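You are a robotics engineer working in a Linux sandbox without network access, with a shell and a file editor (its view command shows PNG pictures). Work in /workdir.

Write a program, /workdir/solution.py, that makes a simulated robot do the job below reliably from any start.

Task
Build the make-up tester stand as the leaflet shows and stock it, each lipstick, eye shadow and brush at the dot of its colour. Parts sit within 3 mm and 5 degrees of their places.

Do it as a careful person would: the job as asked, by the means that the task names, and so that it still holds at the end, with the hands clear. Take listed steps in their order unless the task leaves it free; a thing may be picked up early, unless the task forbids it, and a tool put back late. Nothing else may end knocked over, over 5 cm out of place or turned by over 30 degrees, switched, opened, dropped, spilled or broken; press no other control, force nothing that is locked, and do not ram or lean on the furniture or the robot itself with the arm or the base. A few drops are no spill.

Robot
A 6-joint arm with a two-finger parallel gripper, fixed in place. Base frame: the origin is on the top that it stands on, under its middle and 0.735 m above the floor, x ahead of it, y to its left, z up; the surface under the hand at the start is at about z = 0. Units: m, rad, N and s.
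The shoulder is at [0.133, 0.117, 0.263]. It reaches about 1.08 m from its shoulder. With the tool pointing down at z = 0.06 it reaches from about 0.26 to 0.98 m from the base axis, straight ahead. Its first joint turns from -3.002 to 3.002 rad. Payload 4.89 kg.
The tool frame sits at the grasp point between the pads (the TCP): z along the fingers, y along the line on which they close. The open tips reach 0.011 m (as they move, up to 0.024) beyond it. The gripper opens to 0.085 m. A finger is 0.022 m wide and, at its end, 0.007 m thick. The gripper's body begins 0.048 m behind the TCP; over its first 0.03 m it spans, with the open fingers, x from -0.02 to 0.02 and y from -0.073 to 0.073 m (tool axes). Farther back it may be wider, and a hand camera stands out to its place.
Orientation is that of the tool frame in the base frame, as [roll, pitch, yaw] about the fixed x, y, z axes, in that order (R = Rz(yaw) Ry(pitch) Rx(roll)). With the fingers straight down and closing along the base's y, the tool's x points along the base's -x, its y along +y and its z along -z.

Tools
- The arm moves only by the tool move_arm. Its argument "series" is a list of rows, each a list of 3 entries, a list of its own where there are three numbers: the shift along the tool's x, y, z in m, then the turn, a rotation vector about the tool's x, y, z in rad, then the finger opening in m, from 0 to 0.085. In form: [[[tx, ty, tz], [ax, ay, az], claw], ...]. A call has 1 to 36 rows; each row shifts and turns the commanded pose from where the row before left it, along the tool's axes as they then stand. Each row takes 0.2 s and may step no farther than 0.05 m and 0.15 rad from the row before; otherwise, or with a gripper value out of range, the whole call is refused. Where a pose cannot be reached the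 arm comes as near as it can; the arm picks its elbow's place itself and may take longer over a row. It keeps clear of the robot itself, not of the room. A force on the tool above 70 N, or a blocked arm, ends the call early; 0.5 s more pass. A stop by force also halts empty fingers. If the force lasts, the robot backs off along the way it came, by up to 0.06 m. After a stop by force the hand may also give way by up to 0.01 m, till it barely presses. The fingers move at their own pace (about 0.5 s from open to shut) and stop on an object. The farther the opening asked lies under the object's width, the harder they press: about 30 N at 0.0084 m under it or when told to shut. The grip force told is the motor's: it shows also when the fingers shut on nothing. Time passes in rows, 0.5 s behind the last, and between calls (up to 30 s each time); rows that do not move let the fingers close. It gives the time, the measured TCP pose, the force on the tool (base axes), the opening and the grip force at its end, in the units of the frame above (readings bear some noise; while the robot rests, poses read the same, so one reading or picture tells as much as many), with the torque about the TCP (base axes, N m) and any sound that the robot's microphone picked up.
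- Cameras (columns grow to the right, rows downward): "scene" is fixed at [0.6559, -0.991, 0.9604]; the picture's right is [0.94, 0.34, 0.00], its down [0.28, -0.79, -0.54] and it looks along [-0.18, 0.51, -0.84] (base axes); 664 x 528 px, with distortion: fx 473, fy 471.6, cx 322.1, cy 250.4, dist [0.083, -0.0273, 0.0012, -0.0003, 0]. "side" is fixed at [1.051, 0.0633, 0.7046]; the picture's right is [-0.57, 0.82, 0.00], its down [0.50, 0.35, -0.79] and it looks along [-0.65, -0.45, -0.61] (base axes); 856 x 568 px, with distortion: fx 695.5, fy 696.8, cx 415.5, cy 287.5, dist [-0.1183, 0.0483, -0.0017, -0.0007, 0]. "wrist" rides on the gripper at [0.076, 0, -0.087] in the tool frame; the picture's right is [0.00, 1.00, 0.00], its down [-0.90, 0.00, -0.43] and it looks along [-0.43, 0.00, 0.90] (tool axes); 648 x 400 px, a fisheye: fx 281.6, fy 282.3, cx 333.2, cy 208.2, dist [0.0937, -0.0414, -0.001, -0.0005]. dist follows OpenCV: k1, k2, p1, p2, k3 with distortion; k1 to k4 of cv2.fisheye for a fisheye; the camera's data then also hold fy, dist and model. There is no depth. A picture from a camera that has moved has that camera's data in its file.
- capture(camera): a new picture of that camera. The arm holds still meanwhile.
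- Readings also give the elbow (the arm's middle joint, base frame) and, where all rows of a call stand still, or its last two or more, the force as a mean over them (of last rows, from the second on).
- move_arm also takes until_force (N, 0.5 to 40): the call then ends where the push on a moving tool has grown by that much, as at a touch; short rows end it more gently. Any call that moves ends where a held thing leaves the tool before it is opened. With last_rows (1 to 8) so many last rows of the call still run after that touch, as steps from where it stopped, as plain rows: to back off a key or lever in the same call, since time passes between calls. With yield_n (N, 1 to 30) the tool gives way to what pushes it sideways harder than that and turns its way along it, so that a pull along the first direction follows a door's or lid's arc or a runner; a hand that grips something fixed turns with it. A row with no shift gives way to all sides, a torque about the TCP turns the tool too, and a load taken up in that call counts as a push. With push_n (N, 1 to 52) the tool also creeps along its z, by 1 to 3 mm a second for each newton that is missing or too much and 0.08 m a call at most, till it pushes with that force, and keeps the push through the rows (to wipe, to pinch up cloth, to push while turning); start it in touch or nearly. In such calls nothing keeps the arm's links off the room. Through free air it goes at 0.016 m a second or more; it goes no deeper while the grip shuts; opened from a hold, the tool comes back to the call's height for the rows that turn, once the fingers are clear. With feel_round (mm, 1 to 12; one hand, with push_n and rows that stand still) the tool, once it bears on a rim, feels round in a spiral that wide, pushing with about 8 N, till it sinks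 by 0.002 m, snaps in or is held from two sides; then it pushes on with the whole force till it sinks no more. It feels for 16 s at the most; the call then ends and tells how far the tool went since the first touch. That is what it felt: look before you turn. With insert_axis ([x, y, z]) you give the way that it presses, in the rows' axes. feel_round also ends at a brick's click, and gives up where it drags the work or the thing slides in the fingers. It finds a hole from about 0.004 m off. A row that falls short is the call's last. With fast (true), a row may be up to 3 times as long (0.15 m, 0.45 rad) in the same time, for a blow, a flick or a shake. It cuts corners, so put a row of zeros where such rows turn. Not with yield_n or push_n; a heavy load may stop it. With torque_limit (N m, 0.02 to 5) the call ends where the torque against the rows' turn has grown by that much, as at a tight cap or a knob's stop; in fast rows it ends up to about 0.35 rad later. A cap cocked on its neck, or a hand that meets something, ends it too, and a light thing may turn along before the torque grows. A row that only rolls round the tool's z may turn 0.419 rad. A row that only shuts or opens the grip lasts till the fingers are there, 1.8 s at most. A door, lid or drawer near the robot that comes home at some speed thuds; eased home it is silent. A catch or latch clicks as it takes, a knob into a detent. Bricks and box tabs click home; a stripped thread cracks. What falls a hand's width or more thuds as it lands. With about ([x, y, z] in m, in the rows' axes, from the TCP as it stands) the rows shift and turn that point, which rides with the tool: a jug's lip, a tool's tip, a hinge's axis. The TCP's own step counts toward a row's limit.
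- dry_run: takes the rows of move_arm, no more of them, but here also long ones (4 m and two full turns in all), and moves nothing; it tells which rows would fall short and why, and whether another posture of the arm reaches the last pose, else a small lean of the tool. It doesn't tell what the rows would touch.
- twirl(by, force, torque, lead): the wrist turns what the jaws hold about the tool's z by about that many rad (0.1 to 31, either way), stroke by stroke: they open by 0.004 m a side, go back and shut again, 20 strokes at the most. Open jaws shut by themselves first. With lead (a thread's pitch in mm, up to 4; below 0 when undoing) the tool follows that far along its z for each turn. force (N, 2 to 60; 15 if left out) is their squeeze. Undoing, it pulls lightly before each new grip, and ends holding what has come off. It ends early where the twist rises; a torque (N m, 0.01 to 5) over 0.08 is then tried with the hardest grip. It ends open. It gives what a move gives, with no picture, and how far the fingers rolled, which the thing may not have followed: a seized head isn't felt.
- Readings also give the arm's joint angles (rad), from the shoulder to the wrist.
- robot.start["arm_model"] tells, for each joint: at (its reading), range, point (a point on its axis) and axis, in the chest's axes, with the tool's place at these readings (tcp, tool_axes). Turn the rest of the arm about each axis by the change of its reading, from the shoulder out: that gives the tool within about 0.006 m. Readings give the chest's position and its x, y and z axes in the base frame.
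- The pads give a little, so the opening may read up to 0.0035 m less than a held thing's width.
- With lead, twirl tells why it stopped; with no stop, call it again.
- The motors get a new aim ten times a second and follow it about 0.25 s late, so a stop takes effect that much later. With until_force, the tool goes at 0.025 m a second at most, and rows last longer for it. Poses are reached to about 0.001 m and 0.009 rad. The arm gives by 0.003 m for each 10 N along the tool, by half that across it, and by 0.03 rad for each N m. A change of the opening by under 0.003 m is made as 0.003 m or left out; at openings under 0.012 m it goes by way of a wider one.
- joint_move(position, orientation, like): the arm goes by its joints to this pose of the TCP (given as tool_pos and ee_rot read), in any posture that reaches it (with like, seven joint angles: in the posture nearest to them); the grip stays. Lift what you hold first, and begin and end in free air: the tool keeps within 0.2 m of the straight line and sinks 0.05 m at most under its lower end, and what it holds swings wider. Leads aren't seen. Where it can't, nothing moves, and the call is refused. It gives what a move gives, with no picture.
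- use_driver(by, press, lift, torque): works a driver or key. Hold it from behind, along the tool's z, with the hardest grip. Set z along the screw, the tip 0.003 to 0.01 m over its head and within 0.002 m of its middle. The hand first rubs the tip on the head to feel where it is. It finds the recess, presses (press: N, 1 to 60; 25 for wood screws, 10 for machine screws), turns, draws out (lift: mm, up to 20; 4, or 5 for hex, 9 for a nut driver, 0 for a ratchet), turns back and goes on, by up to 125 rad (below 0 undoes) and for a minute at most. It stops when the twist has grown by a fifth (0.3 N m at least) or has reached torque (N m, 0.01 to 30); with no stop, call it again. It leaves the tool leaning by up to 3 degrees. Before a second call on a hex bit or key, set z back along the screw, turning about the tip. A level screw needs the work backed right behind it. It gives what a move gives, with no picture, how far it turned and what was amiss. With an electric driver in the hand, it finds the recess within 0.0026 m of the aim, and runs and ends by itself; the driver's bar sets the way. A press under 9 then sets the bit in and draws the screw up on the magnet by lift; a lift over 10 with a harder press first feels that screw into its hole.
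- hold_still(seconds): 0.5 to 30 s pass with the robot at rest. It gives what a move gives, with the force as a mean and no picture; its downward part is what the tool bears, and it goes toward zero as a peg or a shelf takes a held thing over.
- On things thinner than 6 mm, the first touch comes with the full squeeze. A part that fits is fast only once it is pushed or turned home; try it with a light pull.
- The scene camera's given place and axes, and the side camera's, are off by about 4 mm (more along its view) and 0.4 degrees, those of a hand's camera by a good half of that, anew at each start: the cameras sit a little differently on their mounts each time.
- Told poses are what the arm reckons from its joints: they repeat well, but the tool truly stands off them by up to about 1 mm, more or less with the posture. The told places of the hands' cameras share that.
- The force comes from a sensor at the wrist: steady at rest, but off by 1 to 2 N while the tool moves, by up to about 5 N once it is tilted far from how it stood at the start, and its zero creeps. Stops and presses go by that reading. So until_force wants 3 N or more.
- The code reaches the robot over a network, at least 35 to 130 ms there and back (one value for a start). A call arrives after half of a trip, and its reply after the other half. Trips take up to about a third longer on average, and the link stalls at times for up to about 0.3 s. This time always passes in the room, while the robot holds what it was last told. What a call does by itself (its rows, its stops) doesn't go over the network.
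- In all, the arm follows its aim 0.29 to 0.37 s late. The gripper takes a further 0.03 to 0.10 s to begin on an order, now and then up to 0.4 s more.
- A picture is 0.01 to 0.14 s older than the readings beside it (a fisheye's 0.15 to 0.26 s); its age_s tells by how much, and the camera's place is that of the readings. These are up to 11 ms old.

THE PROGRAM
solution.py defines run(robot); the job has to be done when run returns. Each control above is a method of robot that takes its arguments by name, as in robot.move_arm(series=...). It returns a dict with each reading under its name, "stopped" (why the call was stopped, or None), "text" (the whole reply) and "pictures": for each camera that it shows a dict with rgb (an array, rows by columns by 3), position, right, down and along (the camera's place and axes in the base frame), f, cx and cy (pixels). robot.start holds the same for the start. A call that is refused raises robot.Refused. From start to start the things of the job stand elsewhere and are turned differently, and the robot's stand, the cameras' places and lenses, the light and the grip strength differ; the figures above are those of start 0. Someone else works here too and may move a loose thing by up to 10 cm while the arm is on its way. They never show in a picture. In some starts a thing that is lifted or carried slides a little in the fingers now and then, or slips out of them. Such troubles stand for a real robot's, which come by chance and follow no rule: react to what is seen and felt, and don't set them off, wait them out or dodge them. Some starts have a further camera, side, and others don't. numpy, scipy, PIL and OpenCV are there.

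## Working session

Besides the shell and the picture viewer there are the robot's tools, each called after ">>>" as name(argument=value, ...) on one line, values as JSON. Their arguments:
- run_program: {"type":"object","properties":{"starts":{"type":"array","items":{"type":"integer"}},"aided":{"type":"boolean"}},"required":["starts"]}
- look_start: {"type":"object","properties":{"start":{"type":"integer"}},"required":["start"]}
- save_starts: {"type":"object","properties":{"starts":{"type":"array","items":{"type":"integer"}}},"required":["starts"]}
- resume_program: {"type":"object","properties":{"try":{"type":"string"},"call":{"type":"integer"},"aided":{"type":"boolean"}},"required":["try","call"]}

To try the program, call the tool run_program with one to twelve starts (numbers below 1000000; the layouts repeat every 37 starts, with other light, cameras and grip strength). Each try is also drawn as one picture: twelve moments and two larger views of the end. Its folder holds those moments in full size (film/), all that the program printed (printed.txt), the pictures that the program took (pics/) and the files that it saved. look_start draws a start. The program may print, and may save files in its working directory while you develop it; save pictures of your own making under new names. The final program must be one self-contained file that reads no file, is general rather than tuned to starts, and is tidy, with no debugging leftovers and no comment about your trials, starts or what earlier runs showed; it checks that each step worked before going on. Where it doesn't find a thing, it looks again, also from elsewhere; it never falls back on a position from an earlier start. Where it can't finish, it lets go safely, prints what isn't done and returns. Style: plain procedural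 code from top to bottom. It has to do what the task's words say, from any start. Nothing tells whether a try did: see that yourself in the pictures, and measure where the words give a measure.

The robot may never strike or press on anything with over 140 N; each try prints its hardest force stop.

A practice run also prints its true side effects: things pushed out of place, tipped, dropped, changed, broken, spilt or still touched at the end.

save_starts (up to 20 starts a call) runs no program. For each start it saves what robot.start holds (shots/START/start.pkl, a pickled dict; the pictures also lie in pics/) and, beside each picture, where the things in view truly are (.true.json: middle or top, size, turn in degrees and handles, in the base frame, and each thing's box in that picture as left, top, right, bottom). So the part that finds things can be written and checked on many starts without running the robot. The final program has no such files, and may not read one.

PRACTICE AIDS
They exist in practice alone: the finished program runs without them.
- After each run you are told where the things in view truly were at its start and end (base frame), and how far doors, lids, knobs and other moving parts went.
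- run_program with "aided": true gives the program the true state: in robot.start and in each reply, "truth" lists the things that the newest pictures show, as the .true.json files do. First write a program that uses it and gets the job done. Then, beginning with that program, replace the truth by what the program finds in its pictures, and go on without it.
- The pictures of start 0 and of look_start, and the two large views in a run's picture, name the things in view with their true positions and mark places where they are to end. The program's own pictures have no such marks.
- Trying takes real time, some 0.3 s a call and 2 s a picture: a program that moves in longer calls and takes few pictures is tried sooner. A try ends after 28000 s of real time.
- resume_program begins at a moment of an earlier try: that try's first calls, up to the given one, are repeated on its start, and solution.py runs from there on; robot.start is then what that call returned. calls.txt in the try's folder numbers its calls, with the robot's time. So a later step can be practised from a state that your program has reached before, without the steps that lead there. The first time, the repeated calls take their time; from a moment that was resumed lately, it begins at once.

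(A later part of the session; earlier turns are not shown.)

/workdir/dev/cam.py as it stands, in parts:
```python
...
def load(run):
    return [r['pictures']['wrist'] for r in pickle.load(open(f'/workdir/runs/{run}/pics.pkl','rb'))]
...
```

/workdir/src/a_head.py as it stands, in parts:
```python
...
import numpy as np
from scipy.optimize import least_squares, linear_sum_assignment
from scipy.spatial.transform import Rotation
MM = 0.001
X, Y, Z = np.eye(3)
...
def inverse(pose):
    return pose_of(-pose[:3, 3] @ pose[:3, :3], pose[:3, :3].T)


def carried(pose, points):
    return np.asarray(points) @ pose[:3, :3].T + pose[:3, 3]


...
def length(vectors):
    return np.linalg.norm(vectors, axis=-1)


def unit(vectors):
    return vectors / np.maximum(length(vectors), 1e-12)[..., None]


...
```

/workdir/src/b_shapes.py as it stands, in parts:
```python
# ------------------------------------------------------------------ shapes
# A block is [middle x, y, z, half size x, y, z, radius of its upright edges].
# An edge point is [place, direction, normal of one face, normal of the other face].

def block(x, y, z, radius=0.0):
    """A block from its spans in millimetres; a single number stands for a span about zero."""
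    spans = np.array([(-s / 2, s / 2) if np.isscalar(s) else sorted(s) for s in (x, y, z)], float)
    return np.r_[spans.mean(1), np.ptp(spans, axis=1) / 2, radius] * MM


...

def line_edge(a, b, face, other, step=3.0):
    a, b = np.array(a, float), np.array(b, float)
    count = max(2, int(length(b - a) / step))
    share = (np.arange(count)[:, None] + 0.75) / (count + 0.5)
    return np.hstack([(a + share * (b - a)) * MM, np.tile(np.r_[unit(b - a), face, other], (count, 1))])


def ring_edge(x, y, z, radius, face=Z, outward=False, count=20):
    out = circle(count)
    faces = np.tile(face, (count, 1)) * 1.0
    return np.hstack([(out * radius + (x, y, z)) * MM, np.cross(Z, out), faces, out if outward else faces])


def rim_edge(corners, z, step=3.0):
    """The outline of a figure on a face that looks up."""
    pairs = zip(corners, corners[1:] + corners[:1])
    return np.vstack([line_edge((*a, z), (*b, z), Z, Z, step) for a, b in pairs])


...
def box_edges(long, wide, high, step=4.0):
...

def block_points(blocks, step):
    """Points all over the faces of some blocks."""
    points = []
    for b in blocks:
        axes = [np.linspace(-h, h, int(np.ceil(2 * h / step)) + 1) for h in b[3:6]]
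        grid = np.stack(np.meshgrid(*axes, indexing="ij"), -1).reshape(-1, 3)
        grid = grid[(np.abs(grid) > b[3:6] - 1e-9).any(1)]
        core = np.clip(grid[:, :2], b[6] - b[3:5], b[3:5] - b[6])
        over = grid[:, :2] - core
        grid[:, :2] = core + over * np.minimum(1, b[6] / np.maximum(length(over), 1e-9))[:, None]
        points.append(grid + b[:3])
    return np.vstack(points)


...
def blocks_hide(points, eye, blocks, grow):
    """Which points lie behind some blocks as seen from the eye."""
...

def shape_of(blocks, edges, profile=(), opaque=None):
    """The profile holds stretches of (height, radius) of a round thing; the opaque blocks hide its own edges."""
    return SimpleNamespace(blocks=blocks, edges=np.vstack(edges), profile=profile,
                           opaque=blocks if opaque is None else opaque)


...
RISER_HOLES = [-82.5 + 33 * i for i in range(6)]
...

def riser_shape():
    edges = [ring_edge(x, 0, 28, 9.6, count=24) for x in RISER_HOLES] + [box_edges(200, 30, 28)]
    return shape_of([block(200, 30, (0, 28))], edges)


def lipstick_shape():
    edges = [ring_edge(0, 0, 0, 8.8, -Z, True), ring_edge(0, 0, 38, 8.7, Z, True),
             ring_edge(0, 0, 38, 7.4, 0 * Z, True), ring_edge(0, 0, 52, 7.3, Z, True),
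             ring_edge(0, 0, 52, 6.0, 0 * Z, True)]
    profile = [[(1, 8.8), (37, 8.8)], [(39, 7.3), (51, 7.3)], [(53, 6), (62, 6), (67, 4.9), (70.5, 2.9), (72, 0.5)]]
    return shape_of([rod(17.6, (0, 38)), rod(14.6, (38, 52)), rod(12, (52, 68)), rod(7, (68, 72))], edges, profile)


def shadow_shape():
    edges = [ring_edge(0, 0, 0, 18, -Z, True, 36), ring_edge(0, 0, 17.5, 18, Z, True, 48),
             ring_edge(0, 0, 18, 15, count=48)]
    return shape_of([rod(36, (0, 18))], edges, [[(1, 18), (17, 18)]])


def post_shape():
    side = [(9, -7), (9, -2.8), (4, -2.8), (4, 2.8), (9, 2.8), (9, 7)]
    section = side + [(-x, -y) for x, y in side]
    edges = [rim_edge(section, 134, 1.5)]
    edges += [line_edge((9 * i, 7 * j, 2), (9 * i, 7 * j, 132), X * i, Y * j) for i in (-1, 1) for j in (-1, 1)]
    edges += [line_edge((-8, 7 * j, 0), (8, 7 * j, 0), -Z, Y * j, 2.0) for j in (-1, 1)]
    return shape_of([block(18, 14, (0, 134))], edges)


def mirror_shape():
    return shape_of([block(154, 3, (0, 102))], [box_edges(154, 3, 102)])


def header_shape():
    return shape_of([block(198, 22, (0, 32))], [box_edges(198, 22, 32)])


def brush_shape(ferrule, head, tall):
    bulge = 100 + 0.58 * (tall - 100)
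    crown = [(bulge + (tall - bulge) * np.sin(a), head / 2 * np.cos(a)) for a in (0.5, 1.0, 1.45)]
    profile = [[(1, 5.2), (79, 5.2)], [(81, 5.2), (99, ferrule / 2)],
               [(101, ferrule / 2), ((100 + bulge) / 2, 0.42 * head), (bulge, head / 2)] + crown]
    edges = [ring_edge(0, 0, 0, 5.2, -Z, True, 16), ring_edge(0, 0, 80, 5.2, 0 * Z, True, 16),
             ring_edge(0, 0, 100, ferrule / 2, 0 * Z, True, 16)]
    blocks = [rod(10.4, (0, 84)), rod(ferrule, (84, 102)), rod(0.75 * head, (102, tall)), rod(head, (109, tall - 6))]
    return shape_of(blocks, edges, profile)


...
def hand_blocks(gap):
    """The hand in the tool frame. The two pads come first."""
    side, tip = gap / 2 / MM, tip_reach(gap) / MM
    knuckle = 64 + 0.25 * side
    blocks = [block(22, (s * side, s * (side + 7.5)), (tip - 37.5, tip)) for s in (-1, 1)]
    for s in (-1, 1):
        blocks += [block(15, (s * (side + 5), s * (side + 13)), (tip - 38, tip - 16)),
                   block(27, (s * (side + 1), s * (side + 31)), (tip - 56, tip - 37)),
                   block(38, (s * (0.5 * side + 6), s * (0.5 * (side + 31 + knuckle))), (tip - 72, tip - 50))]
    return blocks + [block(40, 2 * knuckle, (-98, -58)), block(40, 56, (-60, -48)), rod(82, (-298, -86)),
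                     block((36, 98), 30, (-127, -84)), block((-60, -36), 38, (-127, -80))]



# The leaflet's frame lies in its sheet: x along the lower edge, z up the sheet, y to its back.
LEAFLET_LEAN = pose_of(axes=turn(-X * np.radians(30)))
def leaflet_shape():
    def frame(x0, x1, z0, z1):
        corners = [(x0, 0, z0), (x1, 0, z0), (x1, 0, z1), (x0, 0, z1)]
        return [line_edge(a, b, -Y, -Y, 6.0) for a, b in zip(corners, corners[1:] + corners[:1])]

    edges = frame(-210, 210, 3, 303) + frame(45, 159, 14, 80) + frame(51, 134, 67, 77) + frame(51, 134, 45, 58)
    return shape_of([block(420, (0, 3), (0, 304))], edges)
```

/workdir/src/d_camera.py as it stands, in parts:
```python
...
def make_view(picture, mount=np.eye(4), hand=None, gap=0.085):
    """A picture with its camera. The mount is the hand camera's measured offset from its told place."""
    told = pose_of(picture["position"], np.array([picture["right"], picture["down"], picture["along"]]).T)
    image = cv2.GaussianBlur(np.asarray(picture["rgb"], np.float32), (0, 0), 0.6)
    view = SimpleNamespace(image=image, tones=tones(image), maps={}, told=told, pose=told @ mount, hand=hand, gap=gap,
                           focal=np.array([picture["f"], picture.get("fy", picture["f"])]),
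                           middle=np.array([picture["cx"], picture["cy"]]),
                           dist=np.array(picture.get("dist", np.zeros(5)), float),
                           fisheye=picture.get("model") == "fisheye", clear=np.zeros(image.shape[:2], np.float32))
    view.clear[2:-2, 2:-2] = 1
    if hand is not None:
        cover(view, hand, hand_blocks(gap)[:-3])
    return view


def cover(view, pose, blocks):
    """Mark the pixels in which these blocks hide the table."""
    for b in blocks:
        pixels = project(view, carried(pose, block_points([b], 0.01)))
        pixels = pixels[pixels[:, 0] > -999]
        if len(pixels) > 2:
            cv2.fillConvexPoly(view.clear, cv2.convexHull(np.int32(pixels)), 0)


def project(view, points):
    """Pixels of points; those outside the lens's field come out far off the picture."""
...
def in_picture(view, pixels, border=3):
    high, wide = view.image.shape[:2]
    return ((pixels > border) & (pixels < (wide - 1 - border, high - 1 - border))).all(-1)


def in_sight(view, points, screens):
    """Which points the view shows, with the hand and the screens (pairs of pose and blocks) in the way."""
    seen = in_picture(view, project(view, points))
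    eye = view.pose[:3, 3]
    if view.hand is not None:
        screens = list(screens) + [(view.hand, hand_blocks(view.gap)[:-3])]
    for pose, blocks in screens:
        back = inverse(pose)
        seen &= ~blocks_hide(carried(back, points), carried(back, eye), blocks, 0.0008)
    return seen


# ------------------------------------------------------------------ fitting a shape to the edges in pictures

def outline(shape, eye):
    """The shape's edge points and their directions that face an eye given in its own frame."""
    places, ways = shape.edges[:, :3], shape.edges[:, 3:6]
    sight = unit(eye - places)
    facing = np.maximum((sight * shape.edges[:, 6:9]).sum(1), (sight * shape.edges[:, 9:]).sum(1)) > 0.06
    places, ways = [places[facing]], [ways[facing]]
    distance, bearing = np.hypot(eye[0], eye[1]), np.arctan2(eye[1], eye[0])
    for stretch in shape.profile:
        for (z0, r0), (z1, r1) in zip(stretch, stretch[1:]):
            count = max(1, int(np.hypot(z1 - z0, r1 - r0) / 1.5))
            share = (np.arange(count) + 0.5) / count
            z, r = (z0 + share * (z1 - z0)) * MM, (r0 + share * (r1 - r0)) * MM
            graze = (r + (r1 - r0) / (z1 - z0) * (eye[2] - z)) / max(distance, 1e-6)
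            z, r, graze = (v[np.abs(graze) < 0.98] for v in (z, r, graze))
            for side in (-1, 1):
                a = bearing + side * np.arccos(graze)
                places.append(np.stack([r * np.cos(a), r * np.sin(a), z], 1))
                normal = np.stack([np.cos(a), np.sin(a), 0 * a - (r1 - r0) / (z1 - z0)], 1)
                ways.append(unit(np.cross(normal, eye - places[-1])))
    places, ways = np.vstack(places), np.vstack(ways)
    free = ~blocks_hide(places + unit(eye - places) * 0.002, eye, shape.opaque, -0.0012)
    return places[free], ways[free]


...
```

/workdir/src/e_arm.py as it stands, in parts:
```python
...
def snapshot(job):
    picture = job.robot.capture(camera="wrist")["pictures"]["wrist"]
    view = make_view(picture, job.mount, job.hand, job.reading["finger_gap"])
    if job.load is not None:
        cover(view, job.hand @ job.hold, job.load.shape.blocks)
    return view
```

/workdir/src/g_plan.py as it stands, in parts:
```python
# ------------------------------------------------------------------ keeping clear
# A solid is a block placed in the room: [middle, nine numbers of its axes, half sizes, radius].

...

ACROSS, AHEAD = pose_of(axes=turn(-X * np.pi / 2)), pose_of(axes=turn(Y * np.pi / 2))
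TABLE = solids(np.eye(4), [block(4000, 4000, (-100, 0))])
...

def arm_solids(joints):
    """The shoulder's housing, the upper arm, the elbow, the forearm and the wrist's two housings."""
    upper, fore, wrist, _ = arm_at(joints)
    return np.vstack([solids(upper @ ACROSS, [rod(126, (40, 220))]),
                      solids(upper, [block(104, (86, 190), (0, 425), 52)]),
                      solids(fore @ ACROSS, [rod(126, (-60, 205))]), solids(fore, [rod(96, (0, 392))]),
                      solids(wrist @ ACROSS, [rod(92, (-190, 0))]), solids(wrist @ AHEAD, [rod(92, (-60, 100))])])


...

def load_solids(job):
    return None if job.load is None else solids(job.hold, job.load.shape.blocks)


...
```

View /workdir/v/a.png

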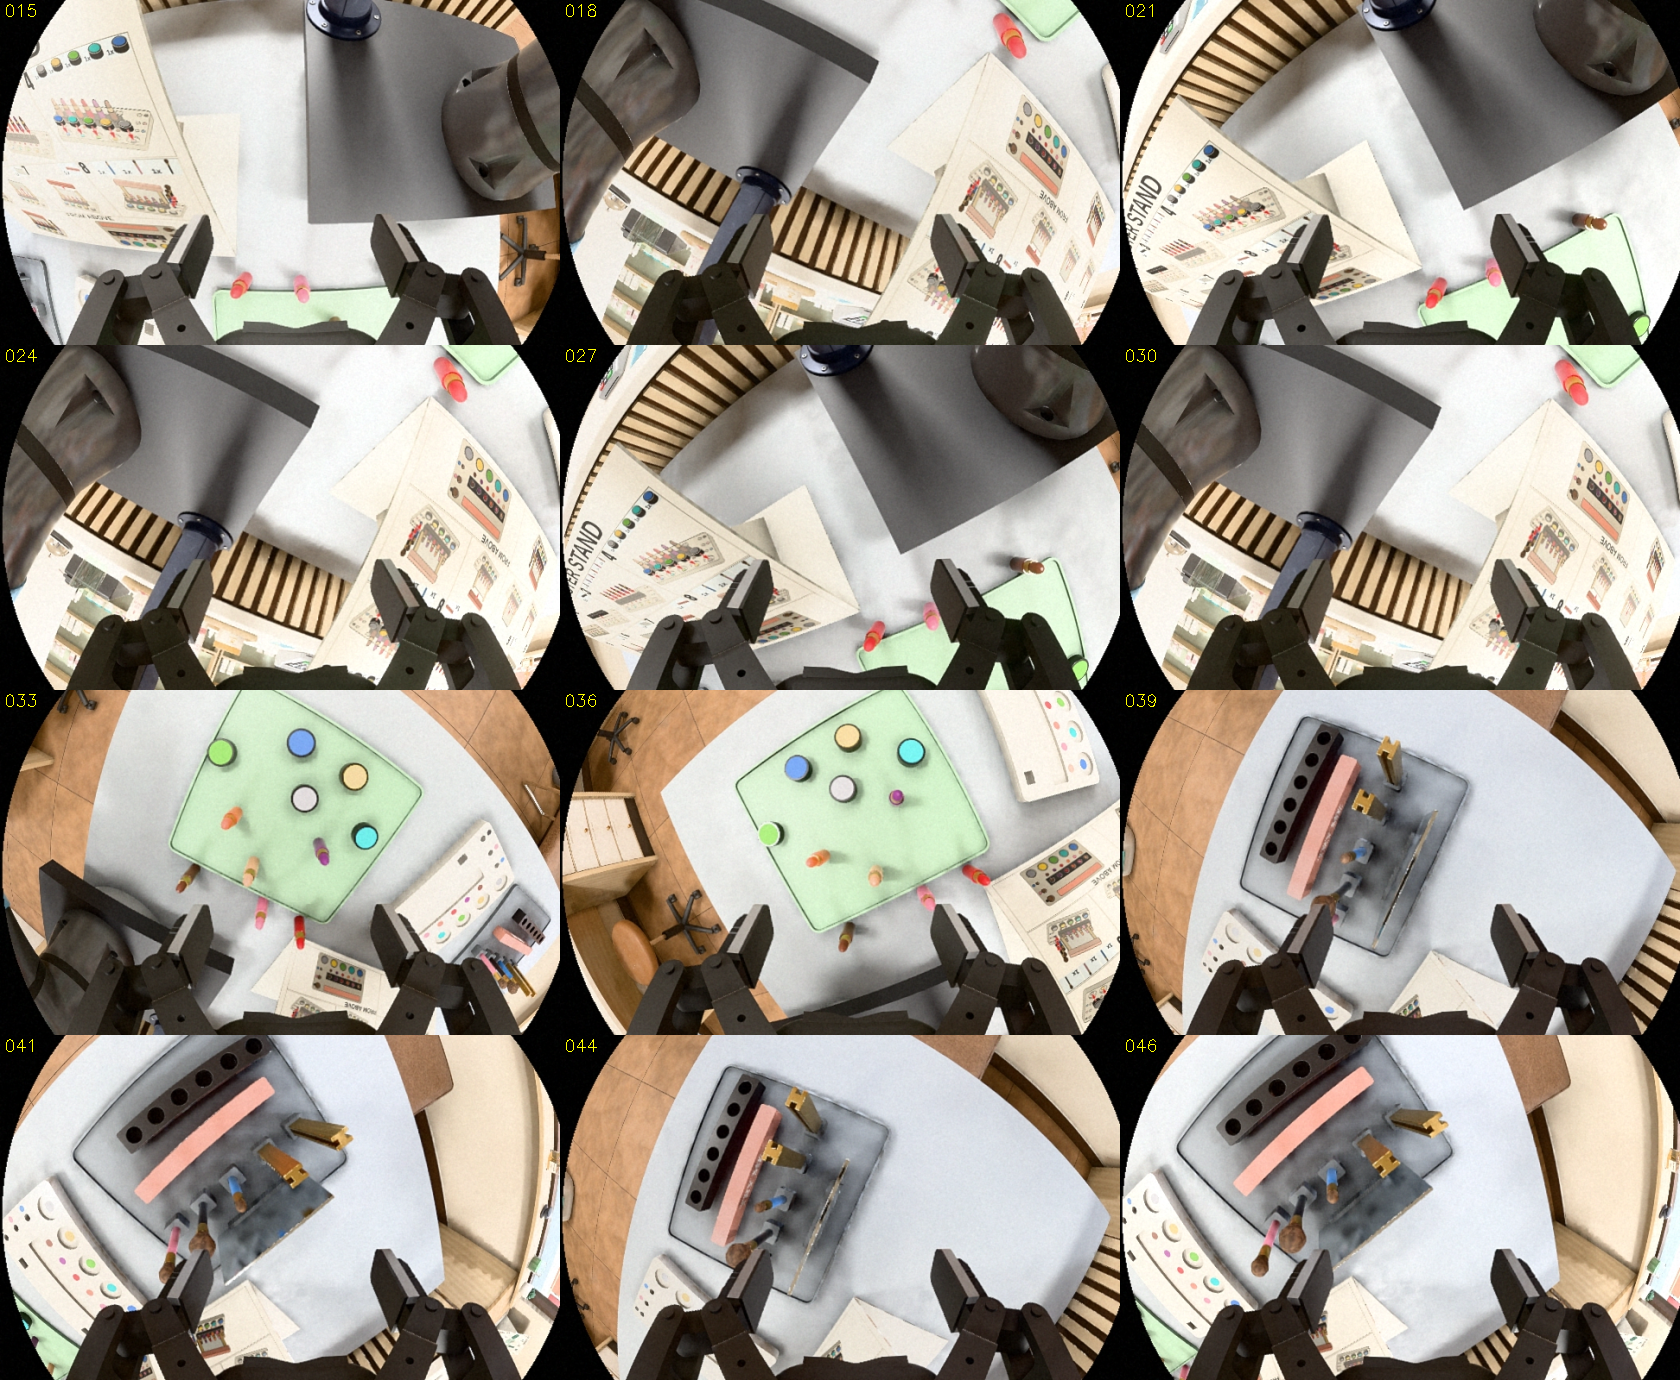

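```bash
cd /workdir; cp -r src /tmp/src_old; python3 - <<'EOF'
import re
def sub(path, old, new, count=1):
    s=open(path).read(); assert old in s, (path, old[:60]); open(path,'w').write(s.replace(old,new) if count==0 else s.replace(old,new,count))
def cut(path, a, b, new=''):
    s=open(path).read(); i=s.index(a); j=s.index(b,i) if b else len(s); open(path,'w').write(s[:i]+new+s[j:])

sub('src/a_head.py','from scipy.optimize import least_squares, linear_sum_assignment','from scipy.optimize import least_squares')
open('src/b_blocks.py','w').write('''# ------------------------------------------------------------------ blocks
# A block is [middle, nine numbers of its axes, half sizes, radius of the edges along its z].

def block(x, y, z, radius=0.0):
    """A block from its spans in millimetres; a single number stands for a span about zero."""
    spans = np.array([(-s / 2, s / 2) if np.isscalar(s) else sorted(s) for s in (x, y, z)], float) * MM
    return np.r_[spans.mean(1), np.eye(3).ravel(), np.ptp(spans, axis=1) / 2, radius * MM]


def rod(width, z):
    return block(width, width, z, width / 2)


def block_parts(blocks):
    """Middle, axes, the half sizes without the rounding, and the radius."""
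    axes = blocks[..., 3:12].reshape(blocks.shape[:-1] + (3, 3))
    return blocks[..., :3], axes, blocks[..., 12:15] - blocks[..., 15:] * (1, 1, 0), blocks[..., 15:]


def placed(pose, blocks):
    """Blocks carried to a pose, or to each of many poses."""
    pose, blocks = np.asarray(pose)[..., None, :, :], np.asarray(blocks)
    middles = (pose[..., :3, :3] @ blocks[:, :3, None])[..., 0] + pose[..., :3, 3]
    axes = (pose[..., :3, :3] @ block_parts(blocks)[1]).reshape(middles.shape[:-1] + (9,))
    return np.concatenate([middles, axes, np.broadcast_to(blocks[:, 12:], middles.shape[:-1] + (4,))], -1)


def extent(blocks, ways):
    """How far blocks reach out from their middles in some directions."""
    _, axes, core, radius = block_parts(blocks)
    local = np.abs(ways @ axes)
    return (local * core[..., None, :]).sum(-1) + radius * np.hypot(local[..., 0], local[..., 1])


def bottom_of(blocks):
    return (blocks[:, 2] - extent(blocks, Z[None])[:, 0]).min()


def nearest_in(blocks, points):
    middle, axes, core, radius = block_parts(blocks)
    local = ((points - middle)[..., None, :] @ axes)[..., 0, :]
    inside = np.clip(local, -core, core)
    over = (local - inside) * (1, 1, 0)
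    return middle + (axes @ (inside + unit(over) * np.minimum(length(over)[..., None], radius))[..., None])[..., 0]


def block_points(blocks, step):
    """Points all over the faces of some blocks."""
    points = []
    for b in blocks:
        spans = [np.linspace(-h, h, int(np.ceil(2 * h / step)) + 1) for h in b[12:15]]
        grid = np.stack(np.meshgrid(*spans), -1).reshape(-1, 3)
        grid = grid[(np.abs(grid) > b[12:15] - 1e-9).any(1)]
        points.append(nearest_in(b, b[:3] + grid @ block_parts(b)[1].T))
    return np.vstack(points)


def clearance(first, second, most=0.03):
    """For each of several sets of blocks, its least distance from the blocks of the second; negative if they meet."""
    apart_boxes = (np.abs(first[..., :, None, :3] - second[..., None, :, :3])
                   - extent(first, np.eye(3))[..., :, None, :] - extent(second, np.eye(3))[..., None, :, :])
    which, i, j = np.nonzero(apart_boxes.max(-1) < most)
    a, b = first[which, i], second[j] if second.ndim == 2 else second[which, j]
    sides_a, sides_b = (block_parts(s)[1].swapaxes(1, 2) for s in (a, b))
    ways, on_a = [sides_a, sides_b, np.cross(sides_a[:, :, None], sides_b[:, None]).reshape(-1, 9, 3)], a[:, :3]
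    for _ in range(3):
        on_b = nearest_in(b, on_a)
        on_a = nearest_in(a, on_b)
        ways.append((on_a - on_b)[:, None])
    ways = np.concatenate(ways, 1)
    ways = np.where(length(ways)[..., None] > 1e-6, unit(ways), Z)
    gaps = np.abs(np.einsum("pwi,pi->pw", ways, a[:, :3] - b[:, :3])) - extent(a, ways) - extent(b, ways)
    least = np.full(len(first), most)
    np.minimum.at(least, which, gaps.max(1, initial=-1))
    return least


def hidden_by(blocks, points, eye, grow=0.0):
    """Which points lie in or behind some blocks as seen from the eye."""
    blocks, hidden, ways = np.reshape(blocks, (-1, 16)), np.zeros(len(points), bool), eye - points
    share = np.clip(((blocks[:, :3] - eye) @ -ways.T) / (ways ** 2).sum(1), 0, 1)
    miss = ((blocks[:, :3] - eye) ** 2).sum(1)[:, None] + share * (share * (ways ** 2).sum(1)
                                                                   + 2 * (blocks[:, :3] - eye) @ ways.T)
    i, j = np.nonzero(miss < (length(blocks[:, 12:15])[:, None] + 0.002) ** 2)
    middle, axes, core, _ = block_parts(blocks[i])
    start, way = (((v[:, None] @ axes)[:, 0]) for v in (points[j] - middle, ways[j]))
    way[np.abs(way) < 1e-9] = 1e-9
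    half = blocks[i, 12:15] + grow
    enter, leave = np.sort([(-half - start) / way, (half - start) / way], 0)
    flat = (way[:, :2] ** 2).sum(1)
    near = -(start * way)[:, :2].sum(1) / flat
    chord = np.sqrt(np.maximum(near ** 2 - ((start[:, :2] ** 2).sum(1) - half[:, 0] ** 2) / flat, 0))
    is_round = core[:, :2].max(1) < 1e-9
    enter[is_round, :2], leave[is_round, :2] = (near - chord)[is_round, None], (near + chord)[is_round, None]
    hidden[j[np.maximum(enter.max(1), 0) < np.minimum(leave.min(1), 1)]] = True
    return hidden


''')
p='src/b_shapes.py'
cut(p,'# A block is [middle x','# An edge point')
cut(p,'def block(x, y, z','def line_edge')
cut(p,'def block_points','def shape_of')
sub(p,'''    return SimpleNamespace(blocks=blocks, edges=np.vstack(edges), profile=profile,''','''    return SimpleNamespace(blocks=np.array(blocks), edges=np.vstack(edges), profile=profile,''')
cut(p,'def riser_shape','def brush_shape','''def riser_shape():
    edges = [ring_edge(x, 0, 27.5, 9.3, count=24) for x in RISER_HOLES] + [box_edges(199, 29.4, 27.3)]
    return shape_of([block(200, 30, (0, 28))], edges)


def lipstick_shape():
    edges = [ring_edge(0, 0, 0, 8.6, -Z, True), ring_edge(0, 0, 40.3, 8.5, Z, True),
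             ring_edge(0, 0, 40.3, 7.3, 0 * Z, True), ring_edge(0, 0, 52.5, 7.2, Z, True),
             ring_edge(0, 0, 52.5, 6.0, 0 * Z, True)]
    profile = [[(1, 8.6), (39, 8.6)], [(41, 7.2), (52, 7.2)], [(53, 6), (61.5, 6), (66.5, 4.9), (70, 2.9), (71.3, 0.5)]]
    return shape_of([rod(17.6, (0, 40)), rod(14.6, (40, 52.5)), rod(12, (52.5, 68)), rod(7, (68, 72))], edges, profile)


def shadow_shape():
    edges = [ring_edge(0, 0, 0, 17.7, -Z, True, 36), ring_edge(0, 0, 17.2, 17.7, Z, True, 48),
             ring_edge(0, 0, 17.4, 15.2, count=48)]
    return shape_of([rod(36, (0, 18))], edges, [[(1, 17.7), (16.5, 17.7)]])


def post_shape():
    side = [(8.9, -6.7), (8.9, -2.6), (3.4, -2.6), (3.4, 2.6), (8.9, 2.6), (8.9, 6.7)]
    edges = [rim_edge(side + [(-x, -y) for x, y in side], 133.6, 1.5)]
    edges += [line_edge((8.9 * i, 6.7 * j, 2), (8.9 * i, 6.7 * j, 132), X * i, Y * j) for i in (-1, 1) for j in (-1, 1)]
    edges += [line_edge((-8, 6.7 * j, 0), (8, 6.7 * j, 0), -Z, Y * j, 2.0) for j in (-1, 1)]
    return shape_of([block(18, 14, (0, 134))], edges)


def mirror_shape():
    return shape_of([block(155, 3, (0, 104))], [box_edges(154.7, 3, 103.4)])


def header_shape():
    return shape_of([block(200, 23, (0, 34))], [box_edges(199, 22.6, 34)])


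''')
sub(p,'''    return blocks + [block(40, 2 * knuckle, (-98, -58)), block(40, 56, (-60, -48)), rod(82, (-298, -86)),
                     block((36, 98), 30, (-127, -84)), block((-60, -36), 38, (-127, -80))]


''','''    return np.array(blocks + [block(40, 2 * knuckle, (-98, -58)), block(40, 56, (-60, -48)), rod(82, (-298, -86)),
                              block((36, 98), 30, (-127, -84)), block((-60, -36), 38, (-127, -80))])

''')
sub(p,'''    return shape_of([block(420, (0, 3), (0, 304))], edges)''','''    foot = placed(inverse(LEAFLET_LEAN), [block(422, (2, 200), (0, 4))])
    return shape_of([block(422, (0, 4), (0, 305)), foot[0]], edges, opaque=[])''')

p='src/d_camera.py'
sub(p,'cover(view, hand, hand_blocks(gap)[:-3])','cover(view, placed(hand, hand_blocks(gap)[:-3]))')
sub(p,'def cover(view, pose, blocks):','def cover(view, blocks):')
sub(p,'project(view, carried(pose, block_points([b], 0.01)))','project(view, block_points([b], 0.01))')
cut(p,'def in_sight','# ------------------------------------------------------------------ fitting','''def in_sight(view, points, screens):
    """Which points the view shows, with the hand and some blocks in the way."""
    if view.hand is not None:
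        screens = np.vstack([np.reshape(screens, (-1, 16)), placed(view.hand, hand_blocks(view.gap)[:-3])])
    return in_picture(view, project(view, points)) & ~hidden_by(screens, points, view.pose[:3, 3], 0.0008)


''')
sub(p,'free = ~blocks_hide(places + unit(eye - places) * 0.002, eye, shape.opaque, -0.0012)','free = ~hidden_by(shape.opaque, places + unit(eye - places) * 0.002, eye, -0.0012)')
sub('src/e_arm.py','cover(view, job.hand @ job.hold, job.load.shape.blocks)','cover(view, placed(job.hand @ job.hold, job.load.shape.blocks))')
p='src/g_plan.py'
cut(p,'# A solid is a block','ACROSS, AHEAD','\n')
for p in ('src/g_plan.py','src/h_look.py','src/i_grip.py','src/k_leaflet.py'):
    s=open(p).read(); s=re.sub(r'(?<![_a-z])solids\(','placed(',s); s=s.replace('arm_solids','arm_blocks').replace('load_solids','load_blocks'); open(p,'w').write(s)
EOF
grep -n "solid\|placed(np.eye" src/*.py
```

```text
src/g_plan.py:6:TABLE = placed(np.eye(4), [block(4000, 4000, (-100, 0))])
src/g_plan.py:7:ROBOT_STAND = placed(np.eye(4), [block((-125, 155), (-215, 135), (50, 104)), rod(220, (0, 60)),
src/g_plan.py:21:def thing_solids(thing, pose):
src/g_plan.py:35:                     + [thing_solids(t, t.pose) for t in standing(job, but)])
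src/g_plan.py:39:    """The clearance of arm, hand and load (solids in the tool's frame) at each pose; -1 where it is out of reach."""
src/g_plan.py:44:        own = placed(np.eye(4), hand_blocks(gap))
src/g_plan.py:48:        axes = (tools[:, None, :3, :3] @ solid_parts(own)[1]).reshape(len(tools), -1, 9)
src/i_grip.py:20:    own, found = placed(np.eye(4), thing.shape.blocks), []
src/i_grip.py:59:    world, choices = np.vstack([ROBOT_STAND] + [thing_solids(t, t.pose) for t in others]), []
src/k_leaflet.py:7:    return clearance(sweep, thing_solids(job.leaflet, pose)).min() < 0.02
src/k_leaflet.py:60:    world, choices = np.vstack([ROBOT_STAND] + [thing_solids(t, t.pose) for t in standing(job, [leaflet])]), []
src/k_leaflet.py:64:        choices.append((clearance(np.array([thing_solids(leaflet, p) for p in way[:last + 1]]), world, 0.008).min(), way[last]))
src/k_leaflet.py:73:    world = np.vstack([thing_solids(t, t.pose) for t in standing(job, [job.leaflet])])
src/k_leaflet.py:75:    free = clearance(np.array([thing_solids(job.leaflet, pose) for pose in choices]), world, 0.005)
```

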